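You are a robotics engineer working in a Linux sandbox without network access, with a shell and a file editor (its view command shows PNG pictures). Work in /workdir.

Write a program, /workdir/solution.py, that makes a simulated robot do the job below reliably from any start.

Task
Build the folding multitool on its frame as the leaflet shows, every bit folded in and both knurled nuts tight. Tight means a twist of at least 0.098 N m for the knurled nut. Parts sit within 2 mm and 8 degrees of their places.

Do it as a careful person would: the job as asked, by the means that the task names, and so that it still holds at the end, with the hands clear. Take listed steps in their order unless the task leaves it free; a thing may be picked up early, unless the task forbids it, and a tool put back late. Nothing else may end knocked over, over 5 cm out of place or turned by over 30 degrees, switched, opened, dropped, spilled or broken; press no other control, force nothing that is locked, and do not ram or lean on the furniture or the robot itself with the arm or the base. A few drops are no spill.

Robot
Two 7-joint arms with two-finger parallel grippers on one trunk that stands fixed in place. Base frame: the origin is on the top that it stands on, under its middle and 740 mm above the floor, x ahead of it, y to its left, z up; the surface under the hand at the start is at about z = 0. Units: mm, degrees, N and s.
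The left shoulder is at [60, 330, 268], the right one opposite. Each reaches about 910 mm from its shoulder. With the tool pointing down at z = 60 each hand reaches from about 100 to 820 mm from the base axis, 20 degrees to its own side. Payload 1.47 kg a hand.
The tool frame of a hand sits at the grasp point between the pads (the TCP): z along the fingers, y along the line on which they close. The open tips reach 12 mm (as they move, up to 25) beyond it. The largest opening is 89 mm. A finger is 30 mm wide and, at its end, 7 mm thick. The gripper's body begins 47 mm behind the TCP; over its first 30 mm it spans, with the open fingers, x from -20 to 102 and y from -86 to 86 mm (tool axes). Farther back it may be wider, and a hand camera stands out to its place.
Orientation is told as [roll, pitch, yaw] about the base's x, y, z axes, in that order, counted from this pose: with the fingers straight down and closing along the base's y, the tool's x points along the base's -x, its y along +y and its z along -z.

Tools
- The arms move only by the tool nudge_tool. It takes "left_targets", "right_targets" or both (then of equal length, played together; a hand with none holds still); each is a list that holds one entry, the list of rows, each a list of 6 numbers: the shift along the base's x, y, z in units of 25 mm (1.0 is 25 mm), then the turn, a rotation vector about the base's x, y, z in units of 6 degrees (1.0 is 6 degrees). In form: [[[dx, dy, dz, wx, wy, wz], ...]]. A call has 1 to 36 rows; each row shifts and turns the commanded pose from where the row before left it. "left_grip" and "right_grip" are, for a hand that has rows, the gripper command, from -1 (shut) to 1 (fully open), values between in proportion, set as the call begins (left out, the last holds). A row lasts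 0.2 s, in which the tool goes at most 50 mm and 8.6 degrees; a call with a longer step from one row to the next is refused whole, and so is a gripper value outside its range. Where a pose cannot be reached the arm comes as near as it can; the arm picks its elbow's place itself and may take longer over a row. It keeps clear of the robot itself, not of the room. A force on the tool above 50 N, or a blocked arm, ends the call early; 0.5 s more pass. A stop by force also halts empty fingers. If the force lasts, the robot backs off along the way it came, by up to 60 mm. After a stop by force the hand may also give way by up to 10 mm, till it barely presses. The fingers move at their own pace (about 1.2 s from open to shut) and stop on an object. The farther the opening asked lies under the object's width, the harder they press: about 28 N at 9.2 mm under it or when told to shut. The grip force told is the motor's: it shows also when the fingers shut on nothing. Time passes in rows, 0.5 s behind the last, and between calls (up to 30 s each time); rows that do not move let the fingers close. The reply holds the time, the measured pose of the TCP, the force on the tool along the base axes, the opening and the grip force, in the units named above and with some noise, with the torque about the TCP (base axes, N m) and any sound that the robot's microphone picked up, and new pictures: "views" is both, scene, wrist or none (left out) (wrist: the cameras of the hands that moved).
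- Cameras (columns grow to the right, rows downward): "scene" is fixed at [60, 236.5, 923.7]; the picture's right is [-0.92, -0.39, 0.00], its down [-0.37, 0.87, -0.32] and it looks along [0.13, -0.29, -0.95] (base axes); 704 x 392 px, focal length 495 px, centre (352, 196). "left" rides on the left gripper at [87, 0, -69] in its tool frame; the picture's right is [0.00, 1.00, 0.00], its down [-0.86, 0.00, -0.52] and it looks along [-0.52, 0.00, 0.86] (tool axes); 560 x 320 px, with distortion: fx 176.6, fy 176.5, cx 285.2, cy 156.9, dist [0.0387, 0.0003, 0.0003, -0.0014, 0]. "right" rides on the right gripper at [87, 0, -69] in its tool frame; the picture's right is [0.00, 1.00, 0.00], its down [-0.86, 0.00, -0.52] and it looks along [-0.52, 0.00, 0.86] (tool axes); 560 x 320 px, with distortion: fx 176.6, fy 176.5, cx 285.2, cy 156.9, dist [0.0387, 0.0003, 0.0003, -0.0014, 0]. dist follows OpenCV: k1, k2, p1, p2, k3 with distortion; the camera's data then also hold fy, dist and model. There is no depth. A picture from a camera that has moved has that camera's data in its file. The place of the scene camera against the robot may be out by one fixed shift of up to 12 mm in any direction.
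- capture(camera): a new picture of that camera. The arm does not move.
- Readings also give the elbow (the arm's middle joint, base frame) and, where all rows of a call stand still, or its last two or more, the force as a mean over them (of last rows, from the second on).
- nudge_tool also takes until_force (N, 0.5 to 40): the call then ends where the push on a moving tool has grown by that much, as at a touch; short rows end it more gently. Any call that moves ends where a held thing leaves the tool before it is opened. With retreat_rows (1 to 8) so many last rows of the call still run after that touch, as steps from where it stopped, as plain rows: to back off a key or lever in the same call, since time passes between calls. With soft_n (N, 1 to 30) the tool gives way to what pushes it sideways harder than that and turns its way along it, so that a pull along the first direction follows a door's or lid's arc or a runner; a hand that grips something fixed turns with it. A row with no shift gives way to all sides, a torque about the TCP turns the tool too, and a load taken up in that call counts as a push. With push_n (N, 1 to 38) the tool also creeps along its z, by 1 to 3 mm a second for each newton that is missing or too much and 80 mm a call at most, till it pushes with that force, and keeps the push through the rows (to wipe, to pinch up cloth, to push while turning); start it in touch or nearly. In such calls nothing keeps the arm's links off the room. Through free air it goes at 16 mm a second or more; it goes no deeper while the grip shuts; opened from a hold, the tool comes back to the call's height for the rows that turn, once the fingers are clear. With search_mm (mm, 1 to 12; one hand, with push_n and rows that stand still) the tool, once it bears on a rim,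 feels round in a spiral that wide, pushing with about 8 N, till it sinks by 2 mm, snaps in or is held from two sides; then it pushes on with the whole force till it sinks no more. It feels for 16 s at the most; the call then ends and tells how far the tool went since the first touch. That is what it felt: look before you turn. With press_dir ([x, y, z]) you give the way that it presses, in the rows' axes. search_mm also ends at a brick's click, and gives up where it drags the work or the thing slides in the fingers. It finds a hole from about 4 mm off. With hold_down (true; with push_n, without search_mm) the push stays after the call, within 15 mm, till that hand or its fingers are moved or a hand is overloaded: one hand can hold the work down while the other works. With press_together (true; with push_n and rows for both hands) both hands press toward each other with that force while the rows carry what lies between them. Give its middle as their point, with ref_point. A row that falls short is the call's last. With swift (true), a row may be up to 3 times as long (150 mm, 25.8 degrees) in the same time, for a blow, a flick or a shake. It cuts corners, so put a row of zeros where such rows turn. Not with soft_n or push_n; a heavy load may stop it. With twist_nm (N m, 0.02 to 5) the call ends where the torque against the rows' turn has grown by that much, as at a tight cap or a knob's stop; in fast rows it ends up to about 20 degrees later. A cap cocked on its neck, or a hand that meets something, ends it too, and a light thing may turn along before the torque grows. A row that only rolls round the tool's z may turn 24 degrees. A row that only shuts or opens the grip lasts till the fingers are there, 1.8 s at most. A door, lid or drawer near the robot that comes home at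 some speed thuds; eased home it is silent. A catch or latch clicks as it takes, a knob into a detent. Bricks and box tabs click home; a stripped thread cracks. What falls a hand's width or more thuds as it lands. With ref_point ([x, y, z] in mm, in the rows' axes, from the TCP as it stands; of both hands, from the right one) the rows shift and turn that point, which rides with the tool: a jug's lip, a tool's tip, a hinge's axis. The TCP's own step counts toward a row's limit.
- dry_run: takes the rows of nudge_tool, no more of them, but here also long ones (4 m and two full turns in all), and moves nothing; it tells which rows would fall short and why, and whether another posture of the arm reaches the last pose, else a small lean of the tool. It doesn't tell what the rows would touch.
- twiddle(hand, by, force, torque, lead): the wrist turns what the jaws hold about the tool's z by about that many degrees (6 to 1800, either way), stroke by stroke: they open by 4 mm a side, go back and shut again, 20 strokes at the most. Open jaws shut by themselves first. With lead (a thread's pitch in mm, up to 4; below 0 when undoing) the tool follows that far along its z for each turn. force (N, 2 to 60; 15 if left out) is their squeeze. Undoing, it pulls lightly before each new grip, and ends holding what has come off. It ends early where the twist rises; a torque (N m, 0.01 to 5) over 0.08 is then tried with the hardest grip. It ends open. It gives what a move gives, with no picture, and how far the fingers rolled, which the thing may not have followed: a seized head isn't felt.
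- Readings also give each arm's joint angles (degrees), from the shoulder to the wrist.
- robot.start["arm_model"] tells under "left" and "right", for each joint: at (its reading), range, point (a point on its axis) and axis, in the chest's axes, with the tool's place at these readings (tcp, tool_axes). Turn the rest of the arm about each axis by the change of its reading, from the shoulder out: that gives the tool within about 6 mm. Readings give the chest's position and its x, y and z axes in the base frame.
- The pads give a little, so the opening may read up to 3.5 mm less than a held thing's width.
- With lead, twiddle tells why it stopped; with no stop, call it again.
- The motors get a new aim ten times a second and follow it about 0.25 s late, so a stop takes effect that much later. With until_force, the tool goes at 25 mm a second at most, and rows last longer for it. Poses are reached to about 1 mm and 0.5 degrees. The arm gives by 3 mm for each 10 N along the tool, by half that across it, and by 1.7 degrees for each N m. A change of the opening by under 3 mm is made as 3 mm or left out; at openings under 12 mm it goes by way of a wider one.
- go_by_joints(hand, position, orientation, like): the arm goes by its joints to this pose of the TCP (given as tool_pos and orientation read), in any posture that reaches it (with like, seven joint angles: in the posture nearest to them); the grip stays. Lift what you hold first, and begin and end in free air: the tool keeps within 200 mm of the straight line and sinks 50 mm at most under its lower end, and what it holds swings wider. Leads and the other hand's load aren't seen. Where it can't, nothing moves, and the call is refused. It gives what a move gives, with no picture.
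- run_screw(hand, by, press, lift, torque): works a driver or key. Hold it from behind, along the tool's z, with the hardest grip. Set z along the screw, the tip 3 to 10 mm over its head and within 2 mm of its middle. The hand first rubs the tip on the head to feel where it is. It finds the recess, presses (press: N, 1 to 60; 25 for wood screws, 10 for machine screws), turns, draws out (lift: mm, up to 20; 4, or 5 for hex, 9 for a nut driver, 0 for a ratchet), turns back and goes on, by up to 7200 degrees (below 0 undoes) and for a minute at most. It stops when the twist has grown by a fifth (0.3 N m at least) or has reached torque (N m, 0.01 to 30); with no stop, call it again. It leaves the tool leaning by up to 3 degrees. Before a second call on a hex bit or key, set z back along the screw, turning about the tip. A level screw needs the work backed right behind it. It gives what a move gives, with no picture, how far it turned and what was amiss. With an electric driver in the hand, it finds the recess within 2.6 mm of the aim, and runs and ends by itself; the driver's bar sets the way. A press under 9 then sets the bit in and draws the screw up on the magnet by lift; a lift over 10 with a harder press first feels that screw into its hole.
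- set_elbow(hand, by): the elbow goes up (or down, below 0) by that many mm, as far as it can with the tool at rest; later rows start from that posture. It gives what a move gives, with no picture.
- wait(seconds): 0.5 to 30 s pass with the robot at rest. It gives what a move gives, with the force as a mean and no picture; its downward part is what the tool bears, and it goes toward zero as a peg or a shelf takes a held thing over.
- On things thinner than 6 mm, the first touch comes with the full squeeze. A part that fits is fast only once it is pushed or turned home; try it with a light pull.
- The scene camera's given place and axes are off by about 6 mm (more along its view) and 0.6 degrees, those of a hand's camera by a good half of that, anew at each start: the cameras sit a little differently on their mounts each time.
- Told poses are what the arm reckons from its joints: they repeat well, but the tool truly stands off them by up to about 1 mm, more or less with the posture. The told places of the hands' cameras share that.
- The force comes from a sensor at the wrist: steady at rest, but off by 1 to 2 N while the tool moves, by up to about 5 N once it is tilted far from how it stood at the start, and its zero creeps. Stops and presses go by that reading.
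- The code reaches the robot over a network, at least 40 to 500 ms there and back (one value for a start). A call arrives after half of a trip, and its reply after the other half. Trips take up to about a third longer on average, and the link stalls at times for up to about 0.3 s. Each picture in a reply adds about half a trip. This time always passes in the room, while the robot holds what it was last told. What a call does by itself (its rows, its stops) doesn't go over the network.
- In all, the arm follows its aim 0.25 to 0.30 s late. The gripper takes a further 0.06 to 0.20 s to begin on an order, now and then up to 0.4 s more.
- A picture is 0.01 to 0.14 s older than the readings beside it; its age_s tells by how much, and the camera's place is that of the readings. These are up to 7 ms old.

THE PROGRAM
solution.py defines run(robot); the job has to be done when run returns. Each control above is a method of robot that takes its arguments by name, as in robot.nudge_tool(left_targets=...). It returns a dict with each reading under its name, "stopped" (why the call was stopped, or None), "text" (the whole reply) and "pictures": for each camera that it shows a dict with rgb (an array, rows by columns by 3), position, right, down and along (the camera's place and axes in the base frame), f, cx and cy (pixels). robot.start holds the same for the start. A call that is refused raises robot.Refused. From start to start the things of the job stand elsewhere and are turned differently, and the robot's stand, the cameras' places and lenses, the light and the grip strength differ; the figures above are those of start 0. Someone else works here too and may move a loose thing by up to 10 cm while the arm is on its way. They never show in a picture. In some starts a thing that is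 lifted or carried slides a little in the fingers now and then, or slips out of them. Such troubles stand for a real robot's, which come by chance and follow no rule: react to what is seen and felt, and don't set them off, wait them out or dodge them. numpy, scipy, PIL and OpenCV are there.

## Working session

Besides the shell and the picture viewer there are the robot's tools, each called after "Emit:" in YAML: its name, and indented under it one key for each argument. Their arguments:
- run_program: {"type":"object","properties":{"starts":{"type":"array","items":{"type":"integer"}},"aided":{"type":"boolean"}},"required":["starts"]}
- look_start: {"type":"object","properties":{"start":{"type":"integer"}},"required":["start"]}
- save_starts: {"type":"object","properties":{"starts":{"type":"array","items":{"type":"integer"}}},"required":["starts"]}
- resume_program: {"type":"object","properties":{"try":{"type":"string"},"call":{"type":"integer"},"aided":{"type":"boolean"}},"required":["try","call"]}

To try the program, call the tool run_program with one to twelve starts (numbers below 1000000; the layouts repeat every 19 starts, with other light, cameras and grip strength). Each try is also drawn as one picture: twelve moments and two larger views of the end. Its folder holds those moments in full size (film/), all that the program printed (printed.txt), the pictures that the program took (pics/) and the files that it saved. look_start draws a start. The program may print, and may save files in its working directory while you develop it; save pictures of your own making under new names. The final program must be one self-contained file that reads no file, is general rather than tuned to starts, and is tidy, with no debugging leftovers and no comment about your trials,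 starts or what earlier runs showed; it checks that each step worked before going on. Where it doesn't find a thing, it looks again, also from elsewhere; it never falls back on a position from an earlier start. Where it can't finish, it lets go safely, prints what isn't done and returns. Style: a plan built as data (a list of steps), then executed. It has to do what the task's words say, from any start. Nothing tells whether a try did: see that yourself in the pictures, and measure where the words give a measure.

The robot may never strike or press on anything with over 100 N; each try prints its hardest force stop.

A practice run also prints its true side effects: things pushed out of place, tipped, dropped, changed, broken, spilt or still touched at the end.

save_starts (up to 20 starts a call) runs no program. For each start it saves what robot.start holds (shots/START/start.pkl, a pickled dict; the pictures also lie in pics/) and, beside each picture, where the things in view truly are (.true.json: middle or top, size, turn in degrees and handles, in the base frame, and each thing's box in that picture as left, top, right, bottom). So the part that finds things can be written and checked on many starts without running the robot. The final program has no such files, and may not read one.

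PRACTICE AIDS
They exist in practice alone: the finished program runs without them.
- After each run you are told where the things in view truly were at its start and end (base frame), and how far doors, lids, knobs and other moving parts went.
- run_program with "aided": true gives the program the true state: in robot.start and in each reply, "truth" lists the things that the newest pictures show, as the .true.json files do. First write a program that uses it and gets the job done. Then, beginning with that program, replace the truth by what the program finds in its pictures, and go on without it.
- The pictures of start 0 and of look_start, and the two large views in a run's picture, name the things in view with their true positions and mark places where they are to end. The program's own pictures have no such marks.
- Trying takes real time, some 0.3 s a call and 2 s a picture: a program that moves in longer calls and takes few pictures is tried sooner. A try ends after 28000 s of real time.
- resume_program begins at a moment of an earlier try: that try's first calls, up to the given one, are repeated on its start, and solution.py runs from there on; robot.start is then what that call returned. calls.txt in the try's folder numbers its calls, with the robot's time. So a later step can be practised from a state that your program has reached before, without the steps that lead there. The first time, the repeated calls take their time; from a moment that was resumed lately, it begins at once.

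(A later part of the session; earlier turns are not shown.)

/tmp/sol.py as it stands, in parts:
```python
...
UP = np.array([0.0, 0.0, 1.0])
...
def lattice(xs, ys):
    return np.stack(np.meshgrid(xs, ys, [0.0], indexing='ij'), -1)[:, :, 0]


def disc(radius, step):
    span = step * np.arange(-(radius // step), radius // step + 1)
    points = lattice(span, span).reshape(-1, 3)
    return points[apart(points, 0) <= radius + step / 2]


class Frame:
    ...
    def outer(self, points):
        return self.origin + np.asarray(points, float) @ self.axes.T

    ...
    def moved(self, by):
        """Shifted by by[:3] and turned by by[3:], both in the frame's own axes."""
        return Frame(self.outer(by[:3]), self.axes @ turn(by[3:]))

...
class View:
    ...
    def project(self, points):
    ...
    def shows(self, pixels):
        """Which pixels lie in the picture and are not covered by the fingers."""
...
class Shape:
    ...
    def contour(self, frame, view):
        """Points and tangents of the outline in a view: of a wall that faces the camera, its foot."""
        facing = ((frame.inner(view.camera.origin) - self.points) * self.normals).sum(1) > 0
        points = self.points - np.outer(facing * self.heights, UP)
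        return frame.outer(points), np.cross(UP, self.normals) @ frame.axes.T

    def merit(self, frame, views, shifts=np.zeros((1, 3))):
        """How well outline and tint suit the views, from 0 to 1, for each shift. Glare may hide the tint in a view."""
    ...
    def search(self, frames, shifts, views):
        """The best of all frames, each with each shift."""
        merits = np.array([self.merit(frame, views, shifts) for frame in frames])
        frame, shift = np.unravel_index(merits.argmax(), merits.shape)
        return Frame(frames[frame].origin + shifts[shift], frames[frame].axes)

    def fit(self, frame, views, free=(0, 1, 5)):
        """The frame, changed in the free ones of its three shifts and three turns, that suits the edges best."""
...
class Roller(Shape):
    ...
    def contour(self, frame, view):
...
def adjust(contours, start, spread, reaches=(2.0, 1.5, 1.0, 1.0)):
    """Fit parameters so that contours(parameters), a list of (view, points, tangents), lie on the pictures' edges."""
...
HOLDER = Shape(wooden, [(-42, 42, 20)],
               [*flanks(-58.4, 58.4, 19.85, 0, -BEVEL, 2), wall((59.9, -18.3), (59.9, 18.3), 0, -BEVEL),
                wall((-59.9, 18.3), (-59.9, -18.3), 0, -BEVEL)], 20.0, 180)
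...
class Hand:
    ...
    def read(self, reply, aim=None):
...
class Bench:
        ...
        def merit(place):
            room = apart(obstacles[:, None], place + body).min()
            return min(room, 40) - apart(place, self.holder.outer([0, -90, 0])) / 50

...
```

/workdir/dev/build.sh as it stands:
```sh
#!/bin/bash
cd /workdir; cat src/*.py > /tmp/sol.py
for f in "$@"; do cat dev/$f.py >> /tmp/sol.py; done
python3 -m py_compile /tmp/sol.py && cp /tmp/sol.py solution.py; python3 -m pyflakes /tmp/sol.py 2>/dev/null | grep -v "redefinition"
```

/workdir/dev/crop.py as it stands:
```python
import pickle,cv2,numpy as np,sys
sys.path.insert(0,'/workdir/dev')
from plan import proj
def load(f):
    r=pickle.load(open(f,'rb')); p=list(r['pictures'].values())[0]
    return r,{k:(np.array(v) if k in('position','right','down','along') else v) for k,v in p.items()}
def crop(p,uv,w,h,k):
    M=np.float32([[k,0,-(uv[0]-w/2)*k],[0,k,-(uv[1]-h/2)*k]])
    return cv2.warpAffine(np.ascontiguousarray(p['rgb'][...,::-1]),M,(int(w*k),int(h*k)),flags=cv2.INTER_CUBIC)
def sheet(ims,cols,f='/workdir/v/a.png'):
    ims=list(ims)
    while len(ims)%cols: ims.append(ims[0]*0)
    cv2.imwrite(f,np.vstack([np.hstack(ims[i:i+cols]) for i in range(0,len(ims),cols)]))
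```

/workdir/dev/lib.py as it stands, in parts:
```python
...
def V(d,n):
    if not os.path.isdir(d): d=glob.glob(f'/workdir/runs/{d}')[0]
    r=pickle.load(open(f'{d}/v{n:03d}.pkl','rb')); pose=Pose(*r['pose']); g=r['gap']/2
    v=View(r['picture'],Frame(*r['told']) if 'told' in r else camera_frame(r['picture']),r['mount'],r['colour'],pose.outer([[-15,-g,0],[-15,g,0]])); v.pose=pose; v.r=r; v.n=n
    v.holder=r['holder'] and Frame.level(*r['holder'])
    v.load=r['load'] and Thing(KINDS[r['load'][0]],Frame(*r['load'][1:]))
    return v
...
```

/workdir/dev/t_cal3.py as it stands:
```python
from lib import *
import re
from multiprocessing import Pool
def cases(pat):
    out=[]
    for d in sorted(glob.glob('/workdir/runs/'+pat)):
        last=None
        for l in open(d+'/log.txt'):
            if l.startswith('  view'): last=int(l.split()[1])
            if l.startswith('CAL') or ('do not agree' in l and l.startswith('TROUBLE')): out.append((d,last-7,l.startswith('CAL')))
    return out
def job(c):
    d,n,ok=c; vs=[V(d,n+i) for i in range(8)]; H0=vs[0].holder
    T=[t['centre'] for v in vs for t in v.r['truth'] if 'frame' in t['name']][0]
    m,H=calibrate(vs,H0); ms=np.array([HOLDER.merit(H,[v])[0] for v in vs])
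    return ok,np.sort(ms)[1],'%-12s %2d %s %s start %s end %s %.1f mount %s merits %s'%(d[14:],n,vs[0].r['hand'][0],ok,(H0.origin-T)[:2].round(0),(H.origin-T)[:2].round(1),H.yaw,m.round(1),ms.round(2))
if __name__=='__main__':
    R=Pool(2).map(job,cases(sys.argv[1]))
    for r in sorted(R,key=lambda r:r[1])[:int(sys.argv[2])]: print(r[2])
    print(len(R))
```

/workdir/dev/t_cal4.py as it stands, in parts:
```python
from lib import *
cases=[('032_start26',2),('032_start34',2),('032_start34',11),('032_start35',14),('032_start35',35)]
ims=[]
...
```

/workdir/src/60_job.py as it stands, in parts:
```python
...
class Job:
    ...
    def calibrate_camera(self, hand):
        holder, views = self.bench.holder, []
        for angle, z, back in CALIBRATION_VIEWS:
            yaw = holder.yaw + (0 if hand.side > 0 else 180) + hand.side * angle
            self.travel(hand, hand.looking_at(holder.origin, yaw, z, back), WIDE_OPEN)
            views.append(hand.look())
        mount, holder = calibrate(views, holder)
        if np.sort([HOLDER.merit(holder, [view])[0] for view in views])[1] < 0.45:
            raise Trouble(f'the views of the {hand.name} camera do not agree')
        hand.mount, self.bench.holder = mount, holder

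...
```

```bash
cd /workdir && cat > dev/t_cal5.py <<'EOF'
from lib import *
cases=[('032_start26',2),('032_start34',2),('032_start34',11),('032_start35',14),('032_start35',35)]
def cal(views, holder):
    corners = lattice((-50, 50), (-20, 20)).reshape(-1, 3)
    seen = []
    for view in views:
        shifts = np.concatenate([disc(15, 1.5) + UP * rise for rise in (-12, -6, 0, 6, 12)])
        frame = HOLDER.fit(HOLDER.search([holder], shifts, [view]), [view], (0, 1, 2, 5))
        seen.append(view.project(frame.outer(corners)))
    spread = np.array([3, 3, 3, 0.5, 0.5, 0.5, 20, 20, 20])
    def placed(values):
        for view in views:
            view.camera = view.told.moved(values[:6])
        return holder.moved([*values[6:8], 0, 0, 0, values[8]])
    def misses(values):
        points = placed(values).outer(corners)
        parts = [(view.project(points) - pixels).ravel() for view, pixels in zip(views, seen)]
        return np.concatenate(parts + [0.3 * values / spread])
    def contours(values):
        frame = placed(values)
        return [(view, *HOLDER.contour(frame, view)) for view in views]
    def rep(n,values,r=None):
        H=placed(values); print('  ',n,values,np.array([HOLDER.merit(H,[v])[0] for v in views]),abs(misses(values)[:64]).reshape(8,8).max(1), r and (r.status,r.nfev))
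    r = least_squares(misses, np.zeros(9), loss='soft_l1'); rep('l1',r.x,r)
    r = least_squares(misses, r.x, loss='cauchy'); rep('c',r.x,r)
    values = adjust(contours, r.x, 10 * spread, (1.5, 1.0, 1.0)); rep('adj',values)
    r = least_squares(misses, np.zeros(9)); rep('plain',r.x,r)
for d,n in cases:
    vs=[V(d,n+i) for i in range(8)]; print(d,n); cal(vs,vs[0].holder)
EOF
python3 dev/t_cal5.py; grep -h CAL runs/032_start{26,34,35}/log.txt
```

```text
032_start26 2
   l1 [ 0.62  1.76  5.2   0.06 -0.4  -0.67 -7.04 -0.4   0.66] [0.7  0.83 0.74 0.17 0.2  0.52 0.56 0.29] [ 1.86  1.01  1.1   5.67 14.21  4.2   9.15  0.92] (2, 19)
   c [-0.76  1.13  4.42 -0.21  0.13 -0.42 -6.88 -0.02  0.57] [0.71 0.84 0.8  0.17 0.14 0.53 0.55 0.29] [ 0.18  0.35  0.36  6.36 16.55  4.04  8.15  0.58] (2, 12)
   adj [-0.87  0.53  5.23 -0.59  0.19 -0.41 -7.64 -0.    0.56] [0.71 0.85 0.81 0.18 0.22 0.55 0.59 0.27] [ 6.44  0.49  0.21  5.25 14.14  6.01 11.27  2.82] None
   plain [ 2.22  3.27  7.19  0.85 -1.25 -0.69 -7.17 -1.94  0.64] [0.42 0.44 0.29 0.3  0.24 0.52 0.43 0.16] [ 4.84  3.95  3.82  4.58  9.64  3.91 10.57  2.22] (2, 11)
032_start34 2
   l1 [-0.09 -0.04  0.43 -0.52 -0.44  0.11 -0.45  0.38  0.13] [0.2  0.42 0.48 0.5  0.38 0.45 0.28 0.21] [ 4.11  6.89  4.83  5.11 12.56  4.56  7.45  7.03] (3, 38)
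   c [-0.09 -0.04  0.43 -0.52 -0.44  0.11 -0.45  0.38  0.13] [0.2  0.42 0.48 0.5  0.38 0.45 0.28 0.21] [ 4.11  6.89  4.83  5.11 12.56  4.56  7.45  7.03] (3, 16)
   adj [-1.99 -2.94  0.76 -1.72  0.05 -0.24 -0.75  1.28  0.06] [0.2  0.41 0.52 0.47 0.47 0.56 0.41 0.34] [4.15 7.37 6.16 3.9  8.49 2.91 5.08 3.84] None
   plain [-0.01  0.05  0.26 -0.58 -0.23  0.21 -0.25  0.13  0.13] [0.2  0.43 0.53 0.43 0.33 0.32 0.19 0.17] [ 4.7   7.4   5.25  6.21 14.08  5.02  8.85  8.38] (2, 42)
032_start34 11
   l1 [-0.08 -0.04  0.46 -0.54 -0.43  0.12 -0.41  0.33  0.13] [0.2  0.44 0.51 0.5  0.37 0.45 0.3  0.24] [ 4.28  7.01  5.03  5.45 13.45  3.46  7.43  6.63] (2, 36)
   c [-0.08 -0.04  0.46 -0.54 -0.43  0.12 -0.41  0.33  0.13] [0.2  0.44 0.51 0.5  0.37 0.45 0.3  0.24] [ 4.28  7.01  5.03  5.45 13.45  3.46  7.43  6.63] (2, 15)
   adj [-2.04 -2.94  1.14 -1.67  0.01 -0.12 -1.03  1.01 -0.06] [0.21 0.42 0.53 0.5  0.48 0.58 0.4  0.35] [3.66 6.88 5.87 3.92 8.41 3.35 4.53 3.66] None
   plain [-0.05  0.04  0.28 -0.54 -0.32  0.15 -0.3   0.12  0.12] [0.19 0.44 0.53 0.47 0.35 0.38 0.24 0.21] [ 4.42  7.2   5.17  5.99 14.22  4.07  8.21  7.41] (4, 38)
032_start35 14
   l1 [ 0.1  -0.05  0.02  0.09  0.24  0.13  0.08  0.09  0.01] [0.67 0.78 0.82 0.72 0.29 0.51 0.45 0.35] [   0.29    1.27    0.97    2.61    5.33    3.99    7.25 1332.62] (2, 32)
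   c [ 0.1  -0.05  0.02  0.09  0.24  0.13  0.08  0.09  0.01] [0.67 0.78 0.82 0.72 0.29 0.51 0.45 0.35] [   0.29    1.27    0.97    2.61    5.33    3.99    7.25 1332.62] (2, 19)
   adj [ 0.95 -0.23  1.1   0.32 -0.14  0.18  0.06  0.08  0.01] [0.66 0.82 0.83 0.75 0.28 0.46 0.47 0.38] [   0.53    0.4     0.14    1.97    4.79    4.27    6.98 1331.85] None
   plain [ 0.27 -0.1   0.13 -0.05  0.5   0.52  0.24  0.44  0.11] [0.64 0.73 0.71 0.74 0.43 0.61 0.49 0.37] [1.15 1.66 1.61 2.7  5.03 2.13 4.74 4.88] (3, 38)
032_start35 35
   l1 [ 0.12 -0.07 -0.07  0.32  0.31  0.15  0.18  0.06  0.  ] [0.67 0.77 0.8  0.67 0.42 0.39 0.38 0.29] [3.87 1.96 1.1  3.15 5.81 3.8  7.07 6.21] (4, 49)
   c [ 0.12 -0.07 -0.07  0.32  0.31  0.15  0.18  0.06  0.  ] [0.67 0.77 0.8  0.67 0.42 0.39 0.38 0.29] [3.87 1.96 1.1  3.15 5.81 3.8  7.07 6.21] (3, 16)
   adj [ 1.82 -0.8  -0.01  0.48 -0.22  0.09  0.    0.31  0.04] [0.68 0.83 0.81 0.7  0.59 0.34 0.36 0.32] [   1.67    0.52    0.21    3.61    5.85    3.97    6.06 1330.21] None
   plain [ 2.99  0.15  0.96  0.38 -0.04  0.06  1.68  1.95  0.1 ] [0.67 0.84 0.81 0.94 0.84 0.83 0.84 0.64] [0.59 0.28 0.23 0.26 0.44 0.69 0.67 0.35] (2, 6)
CAL right [-0.39  3.92  6.75 -0.72  0.08 -0.51] [260.08 -54.59  29.  ] y90.0 t0.0
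CAL left [ 3.9  -0.47 -2.96 -0.21 -0.07 -0.4 ] [259.6  -55.94  29.  ] y90.0 t0.0
CAL right [-2.38 -3.48  7.91 -0.5   0.17 -0.25] [259.65  45.08  29.  ] y90.0 t0.0
CAL left [-1.11  3.8   5.29 -0.21  0.46  0.11] [260.22  45.17  29.  ] y90.1 t0.0
CAL right [-0.07 -0.79  2.53  0.13  0.43  0.1 ] [310.32  44.77  29.  ] y90.0 t0.0
CAL right [ 0.37 -0.55  2.69  0.21  0.27  0.02] [310.32  44.95  29.  ] y90.0 t0.0
CAL right [ 0.2  -1.16  2.43 -0.04  0.32  0.08] [310.27  44.96  29.  ] y90.0 t0.0
CAL left [ 3.62 -0.41  1.21  0.28 -0.22 -0.01] [309.93  45.27  29.  ] y90.1 t0.0
```

View /workdir/v/cal.png

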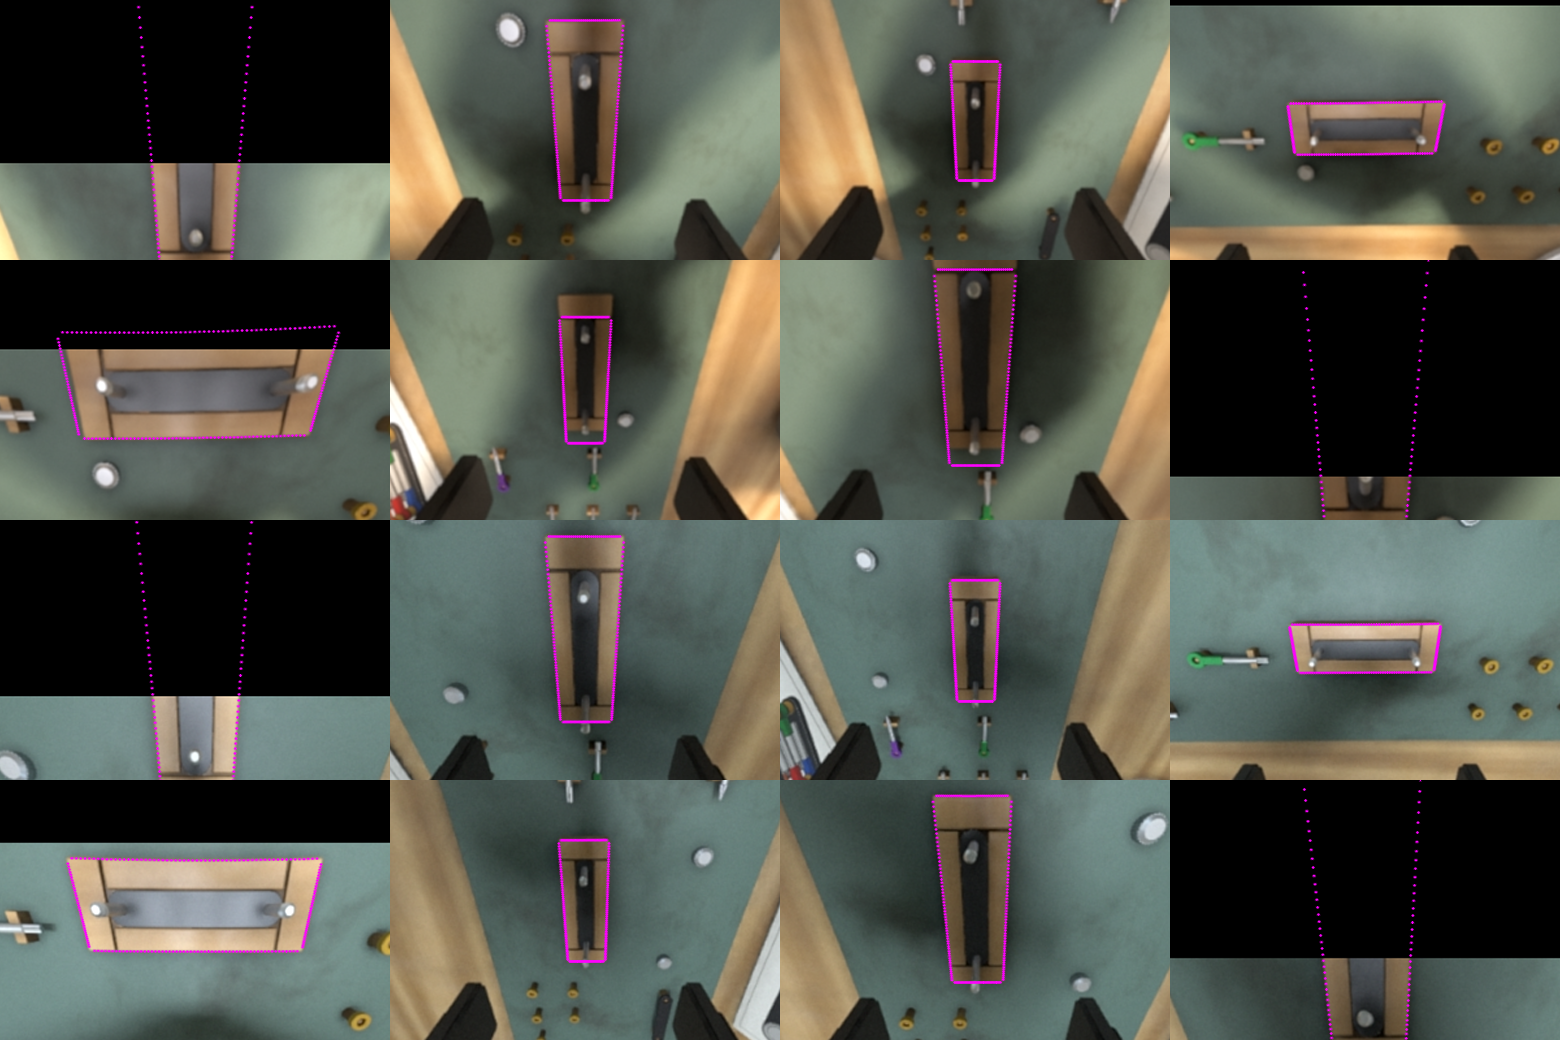

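```bash
cd /workdir && cat dev/ed.py && python3 - <<'EOF'
import sys; sys.path.insert(0,'dev')
f='src/30_shape.py'; s=open(f).read()
a=s.index("    corners = lattice((-50, 50), (-20, 20)).reshape(-1, 3)\n    seen = []"); b=s.index("    def contours(values):\n        frame = placed(values)")
new='''    marks = lattice((-60, -30, 0, 30, 60), (-20, 20)).reshape(-1, 3)
    shifts = np.concatenate([disc(24, 1.5) + UP * rise for rise in (-12, -6, 0, 6, 12)])
    seen = []
    for view in views:
        frame = HOLDER.fit(HOLDER.search([holder], shifts, [view]), [view], (0, 1, 2, 5))
        pixels = view.project(frame.outer(marks))
        seen.append((marks[view.shows(pixels)], pixels[view.shows(pixels)]))
    spread = np.array([3, 3, 3, 0.5, 0.5, 0.5, 20, 20, 20])

    def placed(values):
        for view in views:
            view.camera = view.told.moved(values[:6])
        return holder.moved([*values[6:8], 0, 0, 0, values[8]])

    def misses(values):
        frame = placed(values)
        parts = [(view.project(frame.outer(points)) - pixels).ravel() for view, (points, pixels) in zip(views, seen)]
        return np.concatenate(parts + [0.3 * values / spread])

'''
open(f,'w').write(s[:a]+new+s[b:])
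EOF
time python3 dev/t_cal3.py '032*' 8
```

```text
def sub(f,*pairs):
    s=open(f).read()
    for a,b in zip(pairs[::2],pairs[1::2]):
        assert s.count(a)==1,(f,a,s.count(a))
        s=s.replace(a,b)
    open(f,'w').write(s)
def between(f,a,b,new):
    s=open(f).read(); i=s.index(a); j=s.index(b,i) if b else len(s)
    open(f,'w').write(s[:i]+new+s[j:])
032_start23   2 r True start [-2.  4.] end [-0.3 -0.3] 90.0 mount [-0.1  0.1  4.6 -0.1  0.4  0.1] merits [0.67 0.84 0.83 0.93 0.84 0.84 0.8  0.58]
032_start35  35 l False start [ 2. -1.] end [-0.1  0.2] 90.1 mount [ 3.4 -0.6  1.2  0.2 -0.2 -0. ] merits [0.67 0.84 0.82 0.94 0.84 0.83 0.84 0.64]
032_start34   2 r False start [2. 3.] end [-0.4 -0.1] 90.0 mount [-2.4 -3.5  7.9 -0.5  0.2 -0.3] merits [0.67 0.85 0.84 0.93 0.84 0.82 0.85 0.62]
032_start36   2 r True start [ 0. -0.] end [ 0.5 -0. ] 90.0 mount [ 0.4 -1.4  0.9  0.   0.1  0.2] merits [0.67 0.82 0.8  0.92 0.82 0.76 0.82 0.67]
032_start34  32 l True start [ 2. -7.] end [0.2 0.2] 90.1 mount [-1.1  3.8  5.3 -0.2  0.5  0.1] merits [0.68 0.84 0.8  0.92 0.85 0.82 0.82 0.56]
032_start28  14 l True start [ 4. -4.] end [-0.3 -0.1] 90.0 mount [ 4.9  1.6  0.3 -0.5 -0.2  0.2] merits [0.68 0.85 0.83 0.92 0.84 0.8  0.82 0.65]
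032_start35  14 l False start [2. 0.] end [-0.1  0.1] 90.0 mount [ 3.6 -0.6  1.3  0.2 -0.3  0.1] merits [0.66 0.82 0.83 0.93 0.85 0.83 0.86 0.68]
032_start35  56 l True start [ 2. -1.] end [-0.1  0.3] 90.1 mount [ 3.6 -0.4  1.2  0.3 -0.2 -0. ] merits [0.68 0.84 0.81 0.93 0.85 0.81 0.86 0.68]
31
real	1m36.327s
user	2m45.498s
sys	0m19.331s
```

```bash
cd /workdir && ls runs | sed 's/_start.*//' | sort | uniq -c | tail -14; timeout 500 python3 dev/t_cal3.py '02[5-9]*' 4; sed -i 's/for view in views\])\[1\] < 0.45:/for view in views])[1] < 0.52:/' src/60_job.py; grep -n "0.52:" src/60_job.py; dev/build.sh debug; df -h /workdir | tail -1
```

```text
      2 019
      1 020
      3 021
      2 022
      2 023
      1 024
      1 025
      6 026
     12 027
      8 028
      1 029
      5 030
     12 032
      1 033
026_start1   14 l True start [ 4. -0.] end [-0.3 -0.3] 90.0 mount [ 3.2  0.3  0.4  0.1  0.3 -0.1] merits [0.66 0.82 0.82 0.93 0.84 0.8  0.83 0.66]
028_start4    3 r True start [-3.  1.] end [-1.1 -0.6] 90.0 mount [ 1.6 -0.1  5.1  0.1  0.  -0.2] merits [0.67 0.84 0.82 0.93 0.85 0.84 0.82 0.63]
027_start1   14 l False start [ 4. -0.] end [-0.1 -0.1] 90.1 mount [ 3.2  0.4  0.7  0.1  0.3 -0.1] merits [0.67 0.81 0.82 0.92 0.84 0.79 0.82 0.66]
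027_start9   15 l True start [3. 0.] end [0.1 0.5] 90.1 mount [ 1.4  2.3  1.4  0.6  0.3 -0.3] merits [0.66 0.83 0.84 0.92 0.85 0.83 0.84 0.67]
60
112:        if np.sort([HOLDER.merit(holder, [view])[0] for view in views])[1] < 0.52:
/dev/vda        252G  5.8G   76G   8% /
```

Emit:
run_program:
  starts: [38,39,40,41,43,52,56,87,42,53,47,55]
  aided: true

```text
start 38: the program ran to its end; ended at 1330 s after 793 calls; force stops 0; side effects: none; picture: runs/034_start38/film.png
truly, at the start (base frame, mm): blue hex bit middle [305.0, 214.0, 24.0], turned -90.0 degrees; brass spacer middle [195.0, -115.0, 24.0], turned -90.0 degrees; green star bit middle [250.0, 113.0, 24.0], turned -90.0 degrees; brass spacer middle [195.0, -160.0, 24.0], turned -90.0 degrees; red hex bit middle [195.0, 213.0, 24.0], turned -90.0 degrees; brass spacer middle [195.0, -205.0, 24.0], turned -90.0 degrees; purple cross bit middle [360.0, 114.0, 24.0], turned -90.0 degrees; brass spacer middle [243.0, -115.0, 24.0], turned -90.0 degrees; orange hex bit middle [250.0, 213.0, 24.0], turned -90.0 degrees; brass spacer middle [243.0, -160.0, 24.0], turned -90.0 degrees; black side plate middle [355.0, -165.0, 23.0], turned -90.0 degrees; knurled nut middle [119.0, 100.0, 5.0], turned -78.0 degrees; knurled nut middle [406.0, -182.0, 14.0], turned -155.0 degrees; multitool leaflet middle [551.0, -18.0, 133.0], turned -92.0 degrees; multitool frame middle [260.0, -5.0, 45.0], turned -90.0 degrees; multitool job board middle [285.0, -5.0, 14.0], turned -90.0 degrees
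truly, at the end (base frame, mm): blue hex bit middle [259.0, 6.0, 32.0], turned -91.0 degrees; green star bit middle [259.0, -15.0, 37.0], turned 93.0 degrees; purple cross bit middle [257.0, -15.0, 47.0], turned 96.0 degrees; orange hex bit middle [252.0, 7.0, 52.0], turned -106.0 degrees; black side plate middle [260.0, -4.0, 57.0], turned -90.0 degrees; knurled nut middle [260.0, 32.0, 64.0], turned -79.0 degrees; knurled nut middle [260.0, -42.0, 64.0], turned -171.0 degrees; multitool frame middle [260.0, -5.0, 45.0], turned -90.0 degrees; multitool leaflet middle [551.0, -18.0, 133.0], turned -92.0 degrees; multitool job board middle [285.0, -5.0, 14.0], turned -90.0 degrees
The multitool is built and both nuts are tight.

start 39: the program ran to its end; ended at 1736 s after 938 calls; force stops 0; side effects: none; picture: runs/034_start39/film.png
truly, at the start (base frame, mm): blue hex bit middle [355.0, 214.0, 24.0], turned -90.0 degrees; brass spacer middle [245.0, -115.0, 24.0], turned -90.0 degrees; green star bit middle [300.0, 114.0, 24.0], turned -90.0 degrees; brass spacer middle [245.0, -160.0, 24.0], turned -90.0 degrees; red hex bit middle [245.0, 213.0, 24.0], turned -90.0 degrees; brass spacer middle [245.0, -205.0, 24.0], turned -90.0 degrees; purple cross bit middle [410.0, 114.0, 24.0], turned -90.0 degrees; brass spacer middle [293.0, -115.0, 24.0], turned -90.0 degrees; orange hex bit middle [300.0, 214.0, 24.0], turned -90.0 degrees; brass spacer middle [293.0, -160.0, 24.0], turned -90.0 degrees; black side plate middle [405.0, -165.0, 23.0], turned -90.0 degrees; knurled nut middle [158.0, -186.0, 5.0], turned 37.0 degrees; knurled nut middle [436.0, -109.0, 14.0], turned -99.0 degrees; multitool leaflet middle [601.0,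 -13.0, 133.0], turned -92.0 degrees; multitool frame middle [310.0, -5.0, 45.0], turned -90.0 degrees; multitool job board middle [335.0, -5.0, 14.0], turned -90.0 degrees
truly, at the end (base frame, mm): blue hex bit middle [310.0, 6.0, 32.0], turned -89.0 degrees; green star bit middle [310.0, -15.0, 37.0], turned 91.0 degrees; black side plate middle [310.0, -4.0, 57.0], turned -89.0 degrees; knurled nut middle [310.0, -42.0, 64.0], turned 25.0 degrees; knurled nut middle [310.0, 32.0, 64.0], turned -100.0 degrees; multitool frame middle [310.0, -5.0, 45.0], turned -89.0 degrees; multitool job board middle [335.0, -5.0, 14.0], turned -90.0 degrees
put a spacer on the left post: the spacer slipped out of the fingers
put the orange bit on the left post: the orange bit slipped out of the fingers
start a nut on the right post: the fingers missed the nut
start a nut on the right post: the nut is not where it was seen
The multitool is built and both nuts are tight.

start 40: the program ran to its end; ended at 1193 s after 757 calls; force stops 0; side effects: none; picture: runs/034_start40/film.png
truly, at the start (base frame, mm): blue hex bit middle [355.0, 264.0, 24.0], turned -90.0 degrees; brass spacer middle [245.0, -65.0, 24.0], turned -90.0 degrees; green star bit middle [300.0, 164.0, 24.0], turned -90.0 degrees; brass spacer middle [245.0, -110.0, 24.0], turned -90.0 degrees; red hex bit middle [245.0, 263.0, 24.0], turned -90.0 degrees; brass spacer middle [245.0, -155.0, 24.0], turned -90.0 degrees; purple cross bit middle [410.0, 164.0, 24.0], turned -90.0 degrees; brass spacer middle [293.0, -65.0, 24.0], turned -90.0 degrees; orange hex bit middle [300.0, 264.0, 24.0], turned -90.0 degrees; brass spacer middle [293.0, -110.0, 24.0], turned -90.0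 degrees; black side plate middle [405.0, -115.0, 23.0], turned -90.0 degrees; knurled nut middle [461.0, 45.0, 14.0], turned -85.0 degrees; knurled nut middle [205.0, -31.0, 14.0], turned 86.0 degrees; multitool frame middle [310.0, 45.0, 45.0], turned -90.0 degrees; multitool job board middle [335.0, 45.0, 14.0], turned -90.0 degrees; multitool leaflet middle [597.0, 56.0, 133.0], turned -90.0 degrees
truly, at the end (base frame, mm): blue hex bit middle [310.0, 56.0, 32.0], turned -90.0 degrees; green star bit middle [310.0, 35.0, 37.0], turned 90.0 degrees; red hex bit middle [310.0, 56.0, 42.0], turned -90.0 degrees; purple cross bit middle [310.0, 35.0, 47.0], turned 90.0 degrees; orange hex bit middle [310.0, 56.0, 52.0], turned -90.0 degrees; black side plate middle [310.0, 46.0, 57.0], turned -90.0 degrees; knurled nut middle [310.0, 8.0, 64.0], turned -99.0 degrees; knurled nut middle [310.0, 82.0, 64.0], turned 79.0 degrees; multitool frame middle [310.0, 45.0, 45.0], turned -90.0 degrees; multitool job board middle [335.0, 45.0, 14.0], turned -90.0 degrees; multitool leaflet middle [597.0, 56.0, 133.0], turned -90.0 degrees
The multitool is built and both nuts are tight.

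start 41: the program ran to its end; ended at 1343 s after 808 calls; force stops 0; side effects: none; picture: runs/034_start41/film.png
truly, at the start (base frame, mm): blue hex bit middle [305.0, 264.0, 24.0], turned -90.0 degrees; brass spacer middle [195.0, -65.0, 24.0], turned -90.0 degrees; green star bit middle [250.0, 163.0, 24.0], turned -90.0 degrees; brass spacer middle [195.0, -110.0, 24.0], turned -90.0 degrees; brass spacer middle [195.0, -155.0, 24.0], turned -90.0 degrees; purple cross bit middle [360.0, 164.0, 24.0], turned -90.0 degrees; brass spacer middle [243.0, -65.0, 24.0], turned -90.0 degrees; orange hex bit middle [250.0, 263.0, 24.0], turned -90.0 degrees; brass spacer middle [243.0, -110.0, 24.0], turned -90.0 degrees; black side plate middle [355.0, -115.0, 23.0], turned -90.0 degrees; knurled nut middle [218.0, 86.0, 14.0], turned 39.0 degrees; knurled nut middle [115.0, -81.0, 5.0], turned 18.0 degrees; multitool leaflet middle [543.0, 71.0, 133.0], turned -88.0 degrees; multitool frame middle [260.0, 45.0, 45.0], turned -90.0 degrees; multitool job board middle [285.0, 45.0, 14.0], turned -90.0 degrees
truly, at the end (base frame, mm): black side plate middle [260.0, 45.0, 57.0], turned -89.0 degrees; knurled nut middle [260.0, 82.0, 64.0], turned 124.0 degrees; knurled nut middle [260.0, 8.0, 64.0], turned 5.0 degrees; multitool leaflet middle [543.0, 71.0, 133.0], turned -88.0 degrees; multitool frame middle [260.0, 45.0, 45.0], turned -89.0 degrees; multitool job board middle [285.0, 45.0, 14.0], turned -90.0 degrees
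The multitool is built and both nuts are tight.

start 43: the program ran to its end; ended at 1263 s after 750 calls; force stops 0; side effects: none; picture: runs/034_start43/film.png
truly, at the start (base frame, mm): blue hex bit middle [355.0, 214.0, 24.0], turned -90.0 degrees; brass spacer middle [245.0, -115.0, 24.0], turned -90.0 degrees; green star bit middle [300.0, 114.0, 24.0], turned -90.0 degrees; brass spacer middle [245.0, -160.0, 24.0], turned -90.0 degrees; red hex bit middle [245.0, 214.0, 24.0], turned -90.0 degrees; brass spacer middle [245.0, -205.0, 24.0], turned -90.0 degrees; purple cross bit middle [410.0, 114.0, 24.0], turned -90.0 degrees; brass spacer middle [293.0, -115.0, 24.0], turned -90.0 degrees; orange hex bit middle [300.0, 214.0, 24.0], turned -90.0 degrees; brass spacer middle [293.0, -160.0, 24.0], turned -90.0 degrees; black side plate middle [405.0, -165.0, 23.0], turned -90.0 degrees; knurled nut middle [407.0, -216.0, 14.0], turned 17.0 degrees; knurled nut middle [201.0, 61.0, 14.0], turned -156.0 degrees; multitool frame middle [310.0, -5.0, 45.0], turned -90.0 degrees; multitool job board middle [335.0, -5.0, 14.0], turned -90.0 degrees; multitool leaflet middle [610.0, 29.0, 133.0], turned -89.0 degrees
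truly, at the end (base frame, mm): black side plate middle [310.0, -5.0, 57.0], turned -90.0 degrees; knurled nut middle [310.0, -42.0, 64.0], turned 1.0 degrees; knurled nut middle [310.0, 32.0, 64.0], turned -165.0 degrees; multitool frame middle [310.0, -5.0, 45.0], turned -90.0 degrees; multitool job board middle [335.0, -5.0, 14.0], turned -90.0 degrees
The multitool is built and both nuts are tight.

start 52: the program ran to its end; ended at 1453 s after 797 calls; force stops 0; side effects: none; picture: runs/034_start52/film.png
truly, at the start (base frame, mm): blue hex bit middle [305.0, 164.0, 24.0], turned -90.0 degrees; brass spacer middle [195.0, -165.0, 24.0], turned -90.0 degrees; green star bit middle [250.0, 63.0, 24.0], turned -90.0 degrees; brass spacer middle [195.0, -210.0, 24.0], turned -90.0 degrees; red hex bit middle [195.0, 163.0, 24.0], turned -90.0 degrees; brass spacer middle [195.0, -255.0, 24.0], turned -90.0 degrees; purple cross bit middle [360.0, 64.0, 24.0], turned -90.0 degrees; brass spacer middle [243.0, -165.0, 24.0], turned -90.0 degrees; orange hex bit middle [250.0, 163.0, 24.0], turned -90.0 degrees; brass spacer middle [243.0, -210.0, 24.0], turned -90.0 degrees; black side plate middle [355.0, -215.0, 23.0], turned -90.0 degrees; knurled nut middle [293.0, -201.0, 14.0], turned 137.0 degrees; knurled nut middle [308.0, 23.0, 14.0], turned 18.0 degrees; multitool leaflet middle [546.0, -52.0, 133.0], turned -91.0 degrees; multitool frame middle [260.0, -55.0, 45.0], turned -90.0 degrees; multitool job board middle [285.0, -55.0, 14.0], turned -90.0 degrees
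truly, at the end (base frame, mm): blue hex bit middle [260.0, -44.0, 32.0], turned -90.0 degrees; green star bit middle [260.0, -65.0, 37.0], turned 90.0 degrees; red hex bit middle [260.0, -44.0, 42.0], turned -90.0 degrees; orange hex bit middle [260.0, -44.0, 52.0], turned -90.0 degrees; black side plate middle [260.0, -54.0, 57.0], turned -90.0 degrees; knurled nut middle [260.0, -91.0, 64.0], turned 122.0 degrees; knurled nut middle [260.0, -17.0, 64.0], turned 15.0 degrees; multitool frame middle [260.0, -54.0, 45.0], turned -90.0 degrees; multitool job board middle [285.0, -55.0, 14.0], turned -90.0 degrees; multitool leaflet middle [546.0, -52.0, 133.0], turned -91.0 degrees
fold the orange bit in: the orange bit is not folded in
The multitool is built and both nuts are tight.

start 56: the program ran to its end; ended at 1210 s after 745 calls; force stops 0; side effects: none; picture: runs/034_start56/film.png
truly, at the start (base frame, mm): blue hex bit middle [305.0, 164.0, 24.0], turned -90.0 degrees; brass spacer middle [195.0, -165.0, 24.0], turned -90.0 degrees; green star bit middle [250.0, 63.0, 24.0], turned -90.0 degrees; brass spacer middle [195.0, -210.0, 24.0], turned -90.0 degrees; red hex bit middle [195.0, 163.0, 24.0], turned -90.0 degrees; brass spacer middle [195.0, -255.0, 24.0], turned -90.0 degrees; purple cross bit middle [360.0, 64.0, 24.0], turned -90.0 degrees; brass spacer middle [243.0, -165.0, 24.0], turned -90.0 degrees; orange hex bit middle [250.0, 163.0, 24.0], turned -90.0 degrees; brass spacer middle [243.0, -210.0, 24.0], turned -90.0 degrees; black side plate middle [355.0, -215.0, 23.0], turned -90.0 degrees; knurled nut middle [196.0, -79.0, 14.0], turned 62.0 degrees; knurled nut middle [392.0, -248.0, 14.0],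 turned -64.0 degrees; multitool leaflet middle [553.0, -76.0, 133.0], turned -93.0 degrees; multitool frame middle [260.0, -55.0, 45.0], turned -90.0 degrees; multitool job board middle [285.0, -55.0, 14.0], turned -90.0 degrees
truly, at the end (base frame, mm): blue hex bit middle [260.0, -45.0, 32.0], turned -89.0 degrees; green star bit middle [259.0, -65.0, 37.0], turned 91.0 degrees; orange hex bit middle [259.0, -45.0, 52.0], turned -91.0 degrees; black side plate middle [260.0, -55.0, 57.0], turned -90.0 degrees; knurled nut middle [260.0, -18.0, 64.0], turned 98.0 degrees; knurled nut middle [260.0, -92.0, 64.0], turned -84.0 degrees; multitool frame middle [260.0, -55.0, 45.0], turned -90.0 degrees; multitool leaflet middle [553.0, -76.0, 133.0], turned -93.0 degrees; multitool job board middle [285.0, -55.0, 14.0], turned -90.0 degrees
The multitool is built and both nuts are tight.

start 87: the program ran to its end; ended at 1521 s after 970 calls; force stops 0; side effects: none; picture: runs/034_start87/film.png
truly, at the start (base frame, mm): blue hex bit middle [305.0, 214.0, 24.0], turned -90.0 degrees; brass spacer middle [195.0, -115.0, 24.0], turned -90.0 degrees; green star bit middle [250.0, 113.0, 24.0], turned -90.0 degrees; brass spacer middle [195.0, -160.0, 24.0], turned -90.0 degrees; red hex bit middle [195.0, 213.0, 24.0], turned -90.0 degrees; brass spacer middle [195.0, -205.0, 24.0], turned -90.0 degrees; purple cross bit middle [360.0, 114.0, 24.0], turned -90.0 degrees; brass spacer middle [243.0, -115.0, 24.0], turned -90.0 degrees; orange hex bit middle [250.0, 213.0, 24.0], turned -90.0 degrees; brass spacer middle [243.0, -160.0, 24.0], turned -90.0 degrees; black side plate middle [355.0, -165.0, 23.0], turned -90.0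 degrees; knurled nut middle [150.0, -332.0, 5.0], turned 1.0 degrees; knurled nut middle [236.0, -86.0, 14.0], turned -76.0 degrees; multitool leaflet middle [559.0, -20.0, 133.0], turned -89.0 degrees; multitool frame middle [260.0, -5.0, 45.0], turned -90.0 degrees; multitool job board middle [285.0, -5.0, 14.0], turned -90.0 degrees
truly, at the end (base frame, mm): blue hex bit middle [260.0, 5.0, 32.0], turned -90.0 degrees; green star bit middle [261.0, -16.0, 37.0], turned 90.0 degrees; red hex bit middle [260.0, 5.0, 42.0], turned -90.0 degrees; black side plate middle [260.0, -5.0, 57.0], turned -90.0 degrees; knurled nut middle [260.0, -42.0, 64.0], turned -74.0 degrees; knurled nut middle [260.0, 32.0, 64.0], turned -84.0 degrees; multitool frame middle [260.0, -5.0, 45.0], turned -90.0 degrees; multitool leaflet middle [559.0, -20.0, 133.0], turned -89.0 degrees; multitool job board middle [285.0, -5.0, 14.0], turned -90.0 degrees
start a nut on the right post: the nut lies out of reach
The multitool is built and both nuts are tight.

start 42: the program ran to its end; ended at 1545 s after 909 calls; force stops 0; side effects: none; picture: runs/034_start42/film.png
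truly, at the start (base frame, mm): blue hex bit middle [355.0, 164.0, 24.0], turned -90.0 degrees; brass spacer middle [245.0, -165.0, 24.0], turned -90.0 degrees; green star bit middle [300.0, 64.0, 24.0], turned -90.0 degrees; brass spacer middle [245.0, -210.0, 24.0], turned -90.0 degrees; red hex bit middle [245.0, 163.0, 24.0], turned -90.0 degrees; brass spacer middle [245.0, -255.0, 24.0], turned -90.0 degrees; purple cross bit middle [410.0, 64.0, 24.0], turned -90.0 degrees; brass spacer middle [293.0, -165.0, 24.0], turned -90.0 degrees; orange hex bit middle [300.0, 164.0, 24.0], turned -90.0 degrees; brass spacer middle [293.0, -210.0, 24.0], turned -90.0 degrees; black side plate middle [405.0, -215.0, 23.0], turned -90.0 degrees; knurled nut middle [176.0, 40.0, 5.0], turned -53.0 degrees; knurled nut middle [432.0, -294.0, 14.0], turned 58.0 degrees; multitool frame middle [310.0, -55.0, 45.0], turned -90.0 degrees; multitool job board middle [335.0, -55.0, 14.0], turned -90.0 degrees; multitool leaflet middle [589.0, -85.0, 133.0], turned -89.0 degrees
truly, at the end (base frame, mm): orange hex bit middle [310.0, -45.0, 52.0], turned -90.0 degrees; knurled nut middle [310.0, -18.0, 64.0], turned -105.0 degrees; multitool frame middle [310.0, -55.0, 45.0], turned -89.0 degrees; multitool job board middle [335.0, -55.0, 14.0], turned -90.0 degrees; multitool leaflet middle [589.0, -85.0, 133.0], turned -89.0 degrees
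The multitool is built and both nuts are tight.

start 53: the program ran to its end; ended at 1455 s after 842 calls; force stops 0; side effects: none; picture: runs/034_start53/film.png
truly, at the start (base frame, mm): blue hex bit middle [305.0, 264.0, 24.0], turned -90.0 degrees; brass spacer middle [195.0, -65.0, 24.0], turned -90.0 degrees; green star bit middle [250.0, 163.0, 24.0], turned -90.0 degrees; brass spacer middle [195.0, -110.0, 24.0], turned -90.0 degrees; red hex bit middle [195.0, 263.0, 24.0], turned -90.0 degrees; brass spacer middle [195.0, -155.0, 24.0], turned -90.0 degrees; purple cross bit middle [360.0, 164.0, 24.0], turned -90.0 degrees; brass spacer middle [243.0, -65.0, 24.0], turned -90.0 degrees; orange hex bit middle [250.0, 263.0, 24.0], turned -90.0 degrees; brass spacer middle [243.0, -110.0, 24.0], turned -90.0 degrees; black side plate middle [355.0, -115.0, 23.0], turned -90.0 degrees; knurled nut middle [371.0, -212.0, 14.0], turned 62.0 degrees; multitool leaflet middle [547.0, 35.0, 133.0], turned -91.0 degrees; multitool frame middle [260.0, 45.0, 45.0], turned -90.0 degrees; multitool job board middle [285.0, 45.0, 14.0], turned -90.0 degrees
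truly, at the end (base frame, mm): blue hex bit middle [260.0, 56.0, 32.0], turned -89.0 degrees; green star bit middle [261.0, 35.0, 37.0], turned 89.0 degrees; red hex bit middle [260.0, 56.0, 42.0], turned -89.0 degrees; black side plate middle [260.0, 46.0, 57.0], turned -89.0 degrees; knurled nut middle [260.0, 82.0, 64.0], turned 61.0 degrees; knurled nut middle [261.0, 8.0, 64.0], turned -60.0 degrees; multitool frame middle [260.0, 45.0, 45.0], turned -89.0 degrees; multitool job board middle [285.0, 45.0, 14.0], turned -90.0 degrees; multitool leaflet middle [547.0, 35.0, 133.0], turned -91.0 degrees
The multitool is built and both nuts are tight.

start 47: the program ran to its end; ended at 1764 s after 5112 calls; force stops 0; side effects: tool nut is still touched; picture: runs/034_start47/film.png
truly, at the start (base frame, mm): blue hex bit middle [305.0, 164.0, 24.0], turned -90.0 degrees; green star bit middle [250.0, 63.0, 24.0], turned -90.0 degrees; red hex bit middle [195.0, 163.0, 24.0], turned -90.0 degrees; purple cross bit middle [360.0, 64.0, 24.0], turned -90.0 degrees; brass spacer middle [243.0, -165.0, 24.0], turned -90.0 degrees; orange hex bit middle [250.0, 163.0, 24.0], turned -90.0 degrees; brass spacer middle [243.0, -210.0, 24.0], turned -90.0 degrees; black side plate middle [355.0, -215.0, 23.0], turned -90.0 degrees; knurled nut middle [118.0, -175.0, 5.0], turned -43.0 degrees; knurled nut middle [8.0, -117.0, 5.0], turned 162.0 degrees; multitool leaflet middle [545.0, -35.0, 133.0], turned -89.0 degrees; multitool frame middle [260.0, -55.0, 45.0], turned -90.0 degrees; multitool job board middle [285.0, -55.0, 14.0], turned -90.0 degrees
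truly, at the end (base frame, mm): blue hex bit middle [260.0, -45.0, 32.0], turned -91.0 degrees; green star bit middle [260.0, -65.0, 37.0], turned 90.0 degrees; red hex bit middle [260.0, -45.0, 42.0], turned -91.0 degrees; brass spacer middle [260.0, -92.0, 52.0], turned -90.0 degrees; purple cross bit middle [260.0, -65.0, 47.0], turned 90.0 degrees; brass spacer middle [260.0, -92.0, 32.0], turned -90.0 degrees; orange hex bit middle [248.0, -42.0, 51.0], turned -116.0 degrees; brass spacer middle [260.0, -92.0, 42.0], turned -90.0 degrees; black side plate middle [260.0, -55.0, 57.0], turned -90.0 degrees; knurled nut middle [350.0, 400.0, 175.0], turned -1.0 degrees; knurled nut middle [8.0, -117.0, 5.0], turned 162.0 degrees; multitool frame middle [260.0, -55.0, 45.0], turned -90.0 degrees; multitool job board middle [285.0, -55.0, 14.0], turned -90.0 degrees; multitool leaflet middle [545.0, -35.0, 133.0], turned -89.0 degrees
start a nut on the left post: the left arm fell short of its aim
start a nut on the left post: there is no room to lay the nut down
start a nut on the left post: there is no room to lay the nut down
start a nut on the left post: there is no room to lay the nut down
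start a nut on the left post: there is no room to lay the nut down
start a nut on the left post: there is no room to lay the nut down
start a nut on the left post: there is no room to lay the nut down
start a nut on the left post: there is no room to lay the nut down
tighten the left nut: there is no room to lay the nut down
tighten the left nut: there is no room to lay the nut down
tighten the left nut: there is no room to lay the nut down
tighten the left nut: there is no room to lay the nut down
tighten the left nut: there is no room to lay the nut down
tighten the left nut: there is no room to lay the nut down
tighten the left nut: there is no room to lay the nut down
tighten the left nut: there is no room to lay the nut down
start a nut on the right post: there is no room to lay the nut down
start a nut on the right post: there is no room to lay the nut down
start a nut on the right post: there is no room to lay the nut down
start a nut on the right post: there is no room to lay the nut down
start a nut on the right post: there is no room to lay the nut down
start a nut on the right post: there is no room to lay the nut down
start a nut on the right post: there is no room to lay the nut down
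start a nut on the right post: there is no room to lay the nut down
tighten the right nut: there is no room to lay the nut down
tighten the right nut: there is no room to lay the nut down
tighten the right nut: there is no room to lay the nut down
tighten the right nut: there is no room to lay the nut down
tighten the right nut: there is no room to lay the nut down
tighten the right nut: there is no room to lay the nut down
tighten the right nut: there is no room to lay the nut down
tighten the right nut: there is no room to lay the nut down
Not done: start a nut on the left post; tighten the left nut; start a nut on the right post; tighten the right nut

start 55: the program ran to its end; ended at 1302 s after 844 calls; force stops 0; side effects: none; picture: runs/034_start55/film.png
truly, at the start (base frame, mm): blue hex bit middle [305.0, 164.0, 24.0], turned -90.0 degrees; brass spacer middle [195.0, -165.0, 24.0], turned -90.0 degrees; green star bit middle [250.0, 63.0, 24.0], turned -90.0 degrees; brass spacer middle [195.0, -210.0, 24.0], turned -90.0 degrees; red hex bit middle [195.0, 163.0, 24.0], turned -90.0 degrees; brass spacer middle [195.0, -255.0, 24.0], turned -90.0 degrees; purple cross bit middle [360.0, 64.0, 24.0], turned -90.0 degrees; brass spacer middle [243.0, -165.0, 24.0], turned -90.0 degrees; orange hex bit middle [250.0, 163.0, 24.0], turned -90.0 degrees; brass spacer middle [243.0, -210.0, 24.0], turned -90.0 degrees; black side plate middle [355.0, -215.0, 23.0], turned -90.0 degrees; knurled nut middle [25.0, -199.0, 5.0], turned -126.0 degrees; knurled nut middle [261.0, -237.0, 14.0], turned 61.0 degrees; multitool frame middle [260.0, -55.0, 45.0], turned -90.0 degrees; multitool leaflet middle [548.0, -44.0, 133.0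], turned -89.0 degrees; multitool job board middle [285.0, -55.0, 14.0], turned -90.0 degrees
truly, at the end (base frame, mm): blue hex bit middle [260.0, -44.0, 32.0], turned -90.0 degrees; green star bit middle [261.0, -65.0, 37.0], turned 89.0 degrees; orange hex bit middle [261.0, -44.0, 52.0], turned -88.0 degrees; black side plate middle [260.0, -55.0, 57.0], turned -90.0 degrees; knurled nut middle [260.0, -91.0, 64.0], turned 180.0 degrees; knurled nut middle [260.0, -17.0, 64.0], turned 61.0 degrees; multitool frame middle [260.0, -54.0, 45.0], turned -90.0 degrees; multitool job board middle [285.0, -55.0, 14.0], turned -90.0 degrees; multitool leaflet middle [548.0, -44.0, 133.0], turned -89.0 degrees
The multitool is built and both nuts are tight.
```

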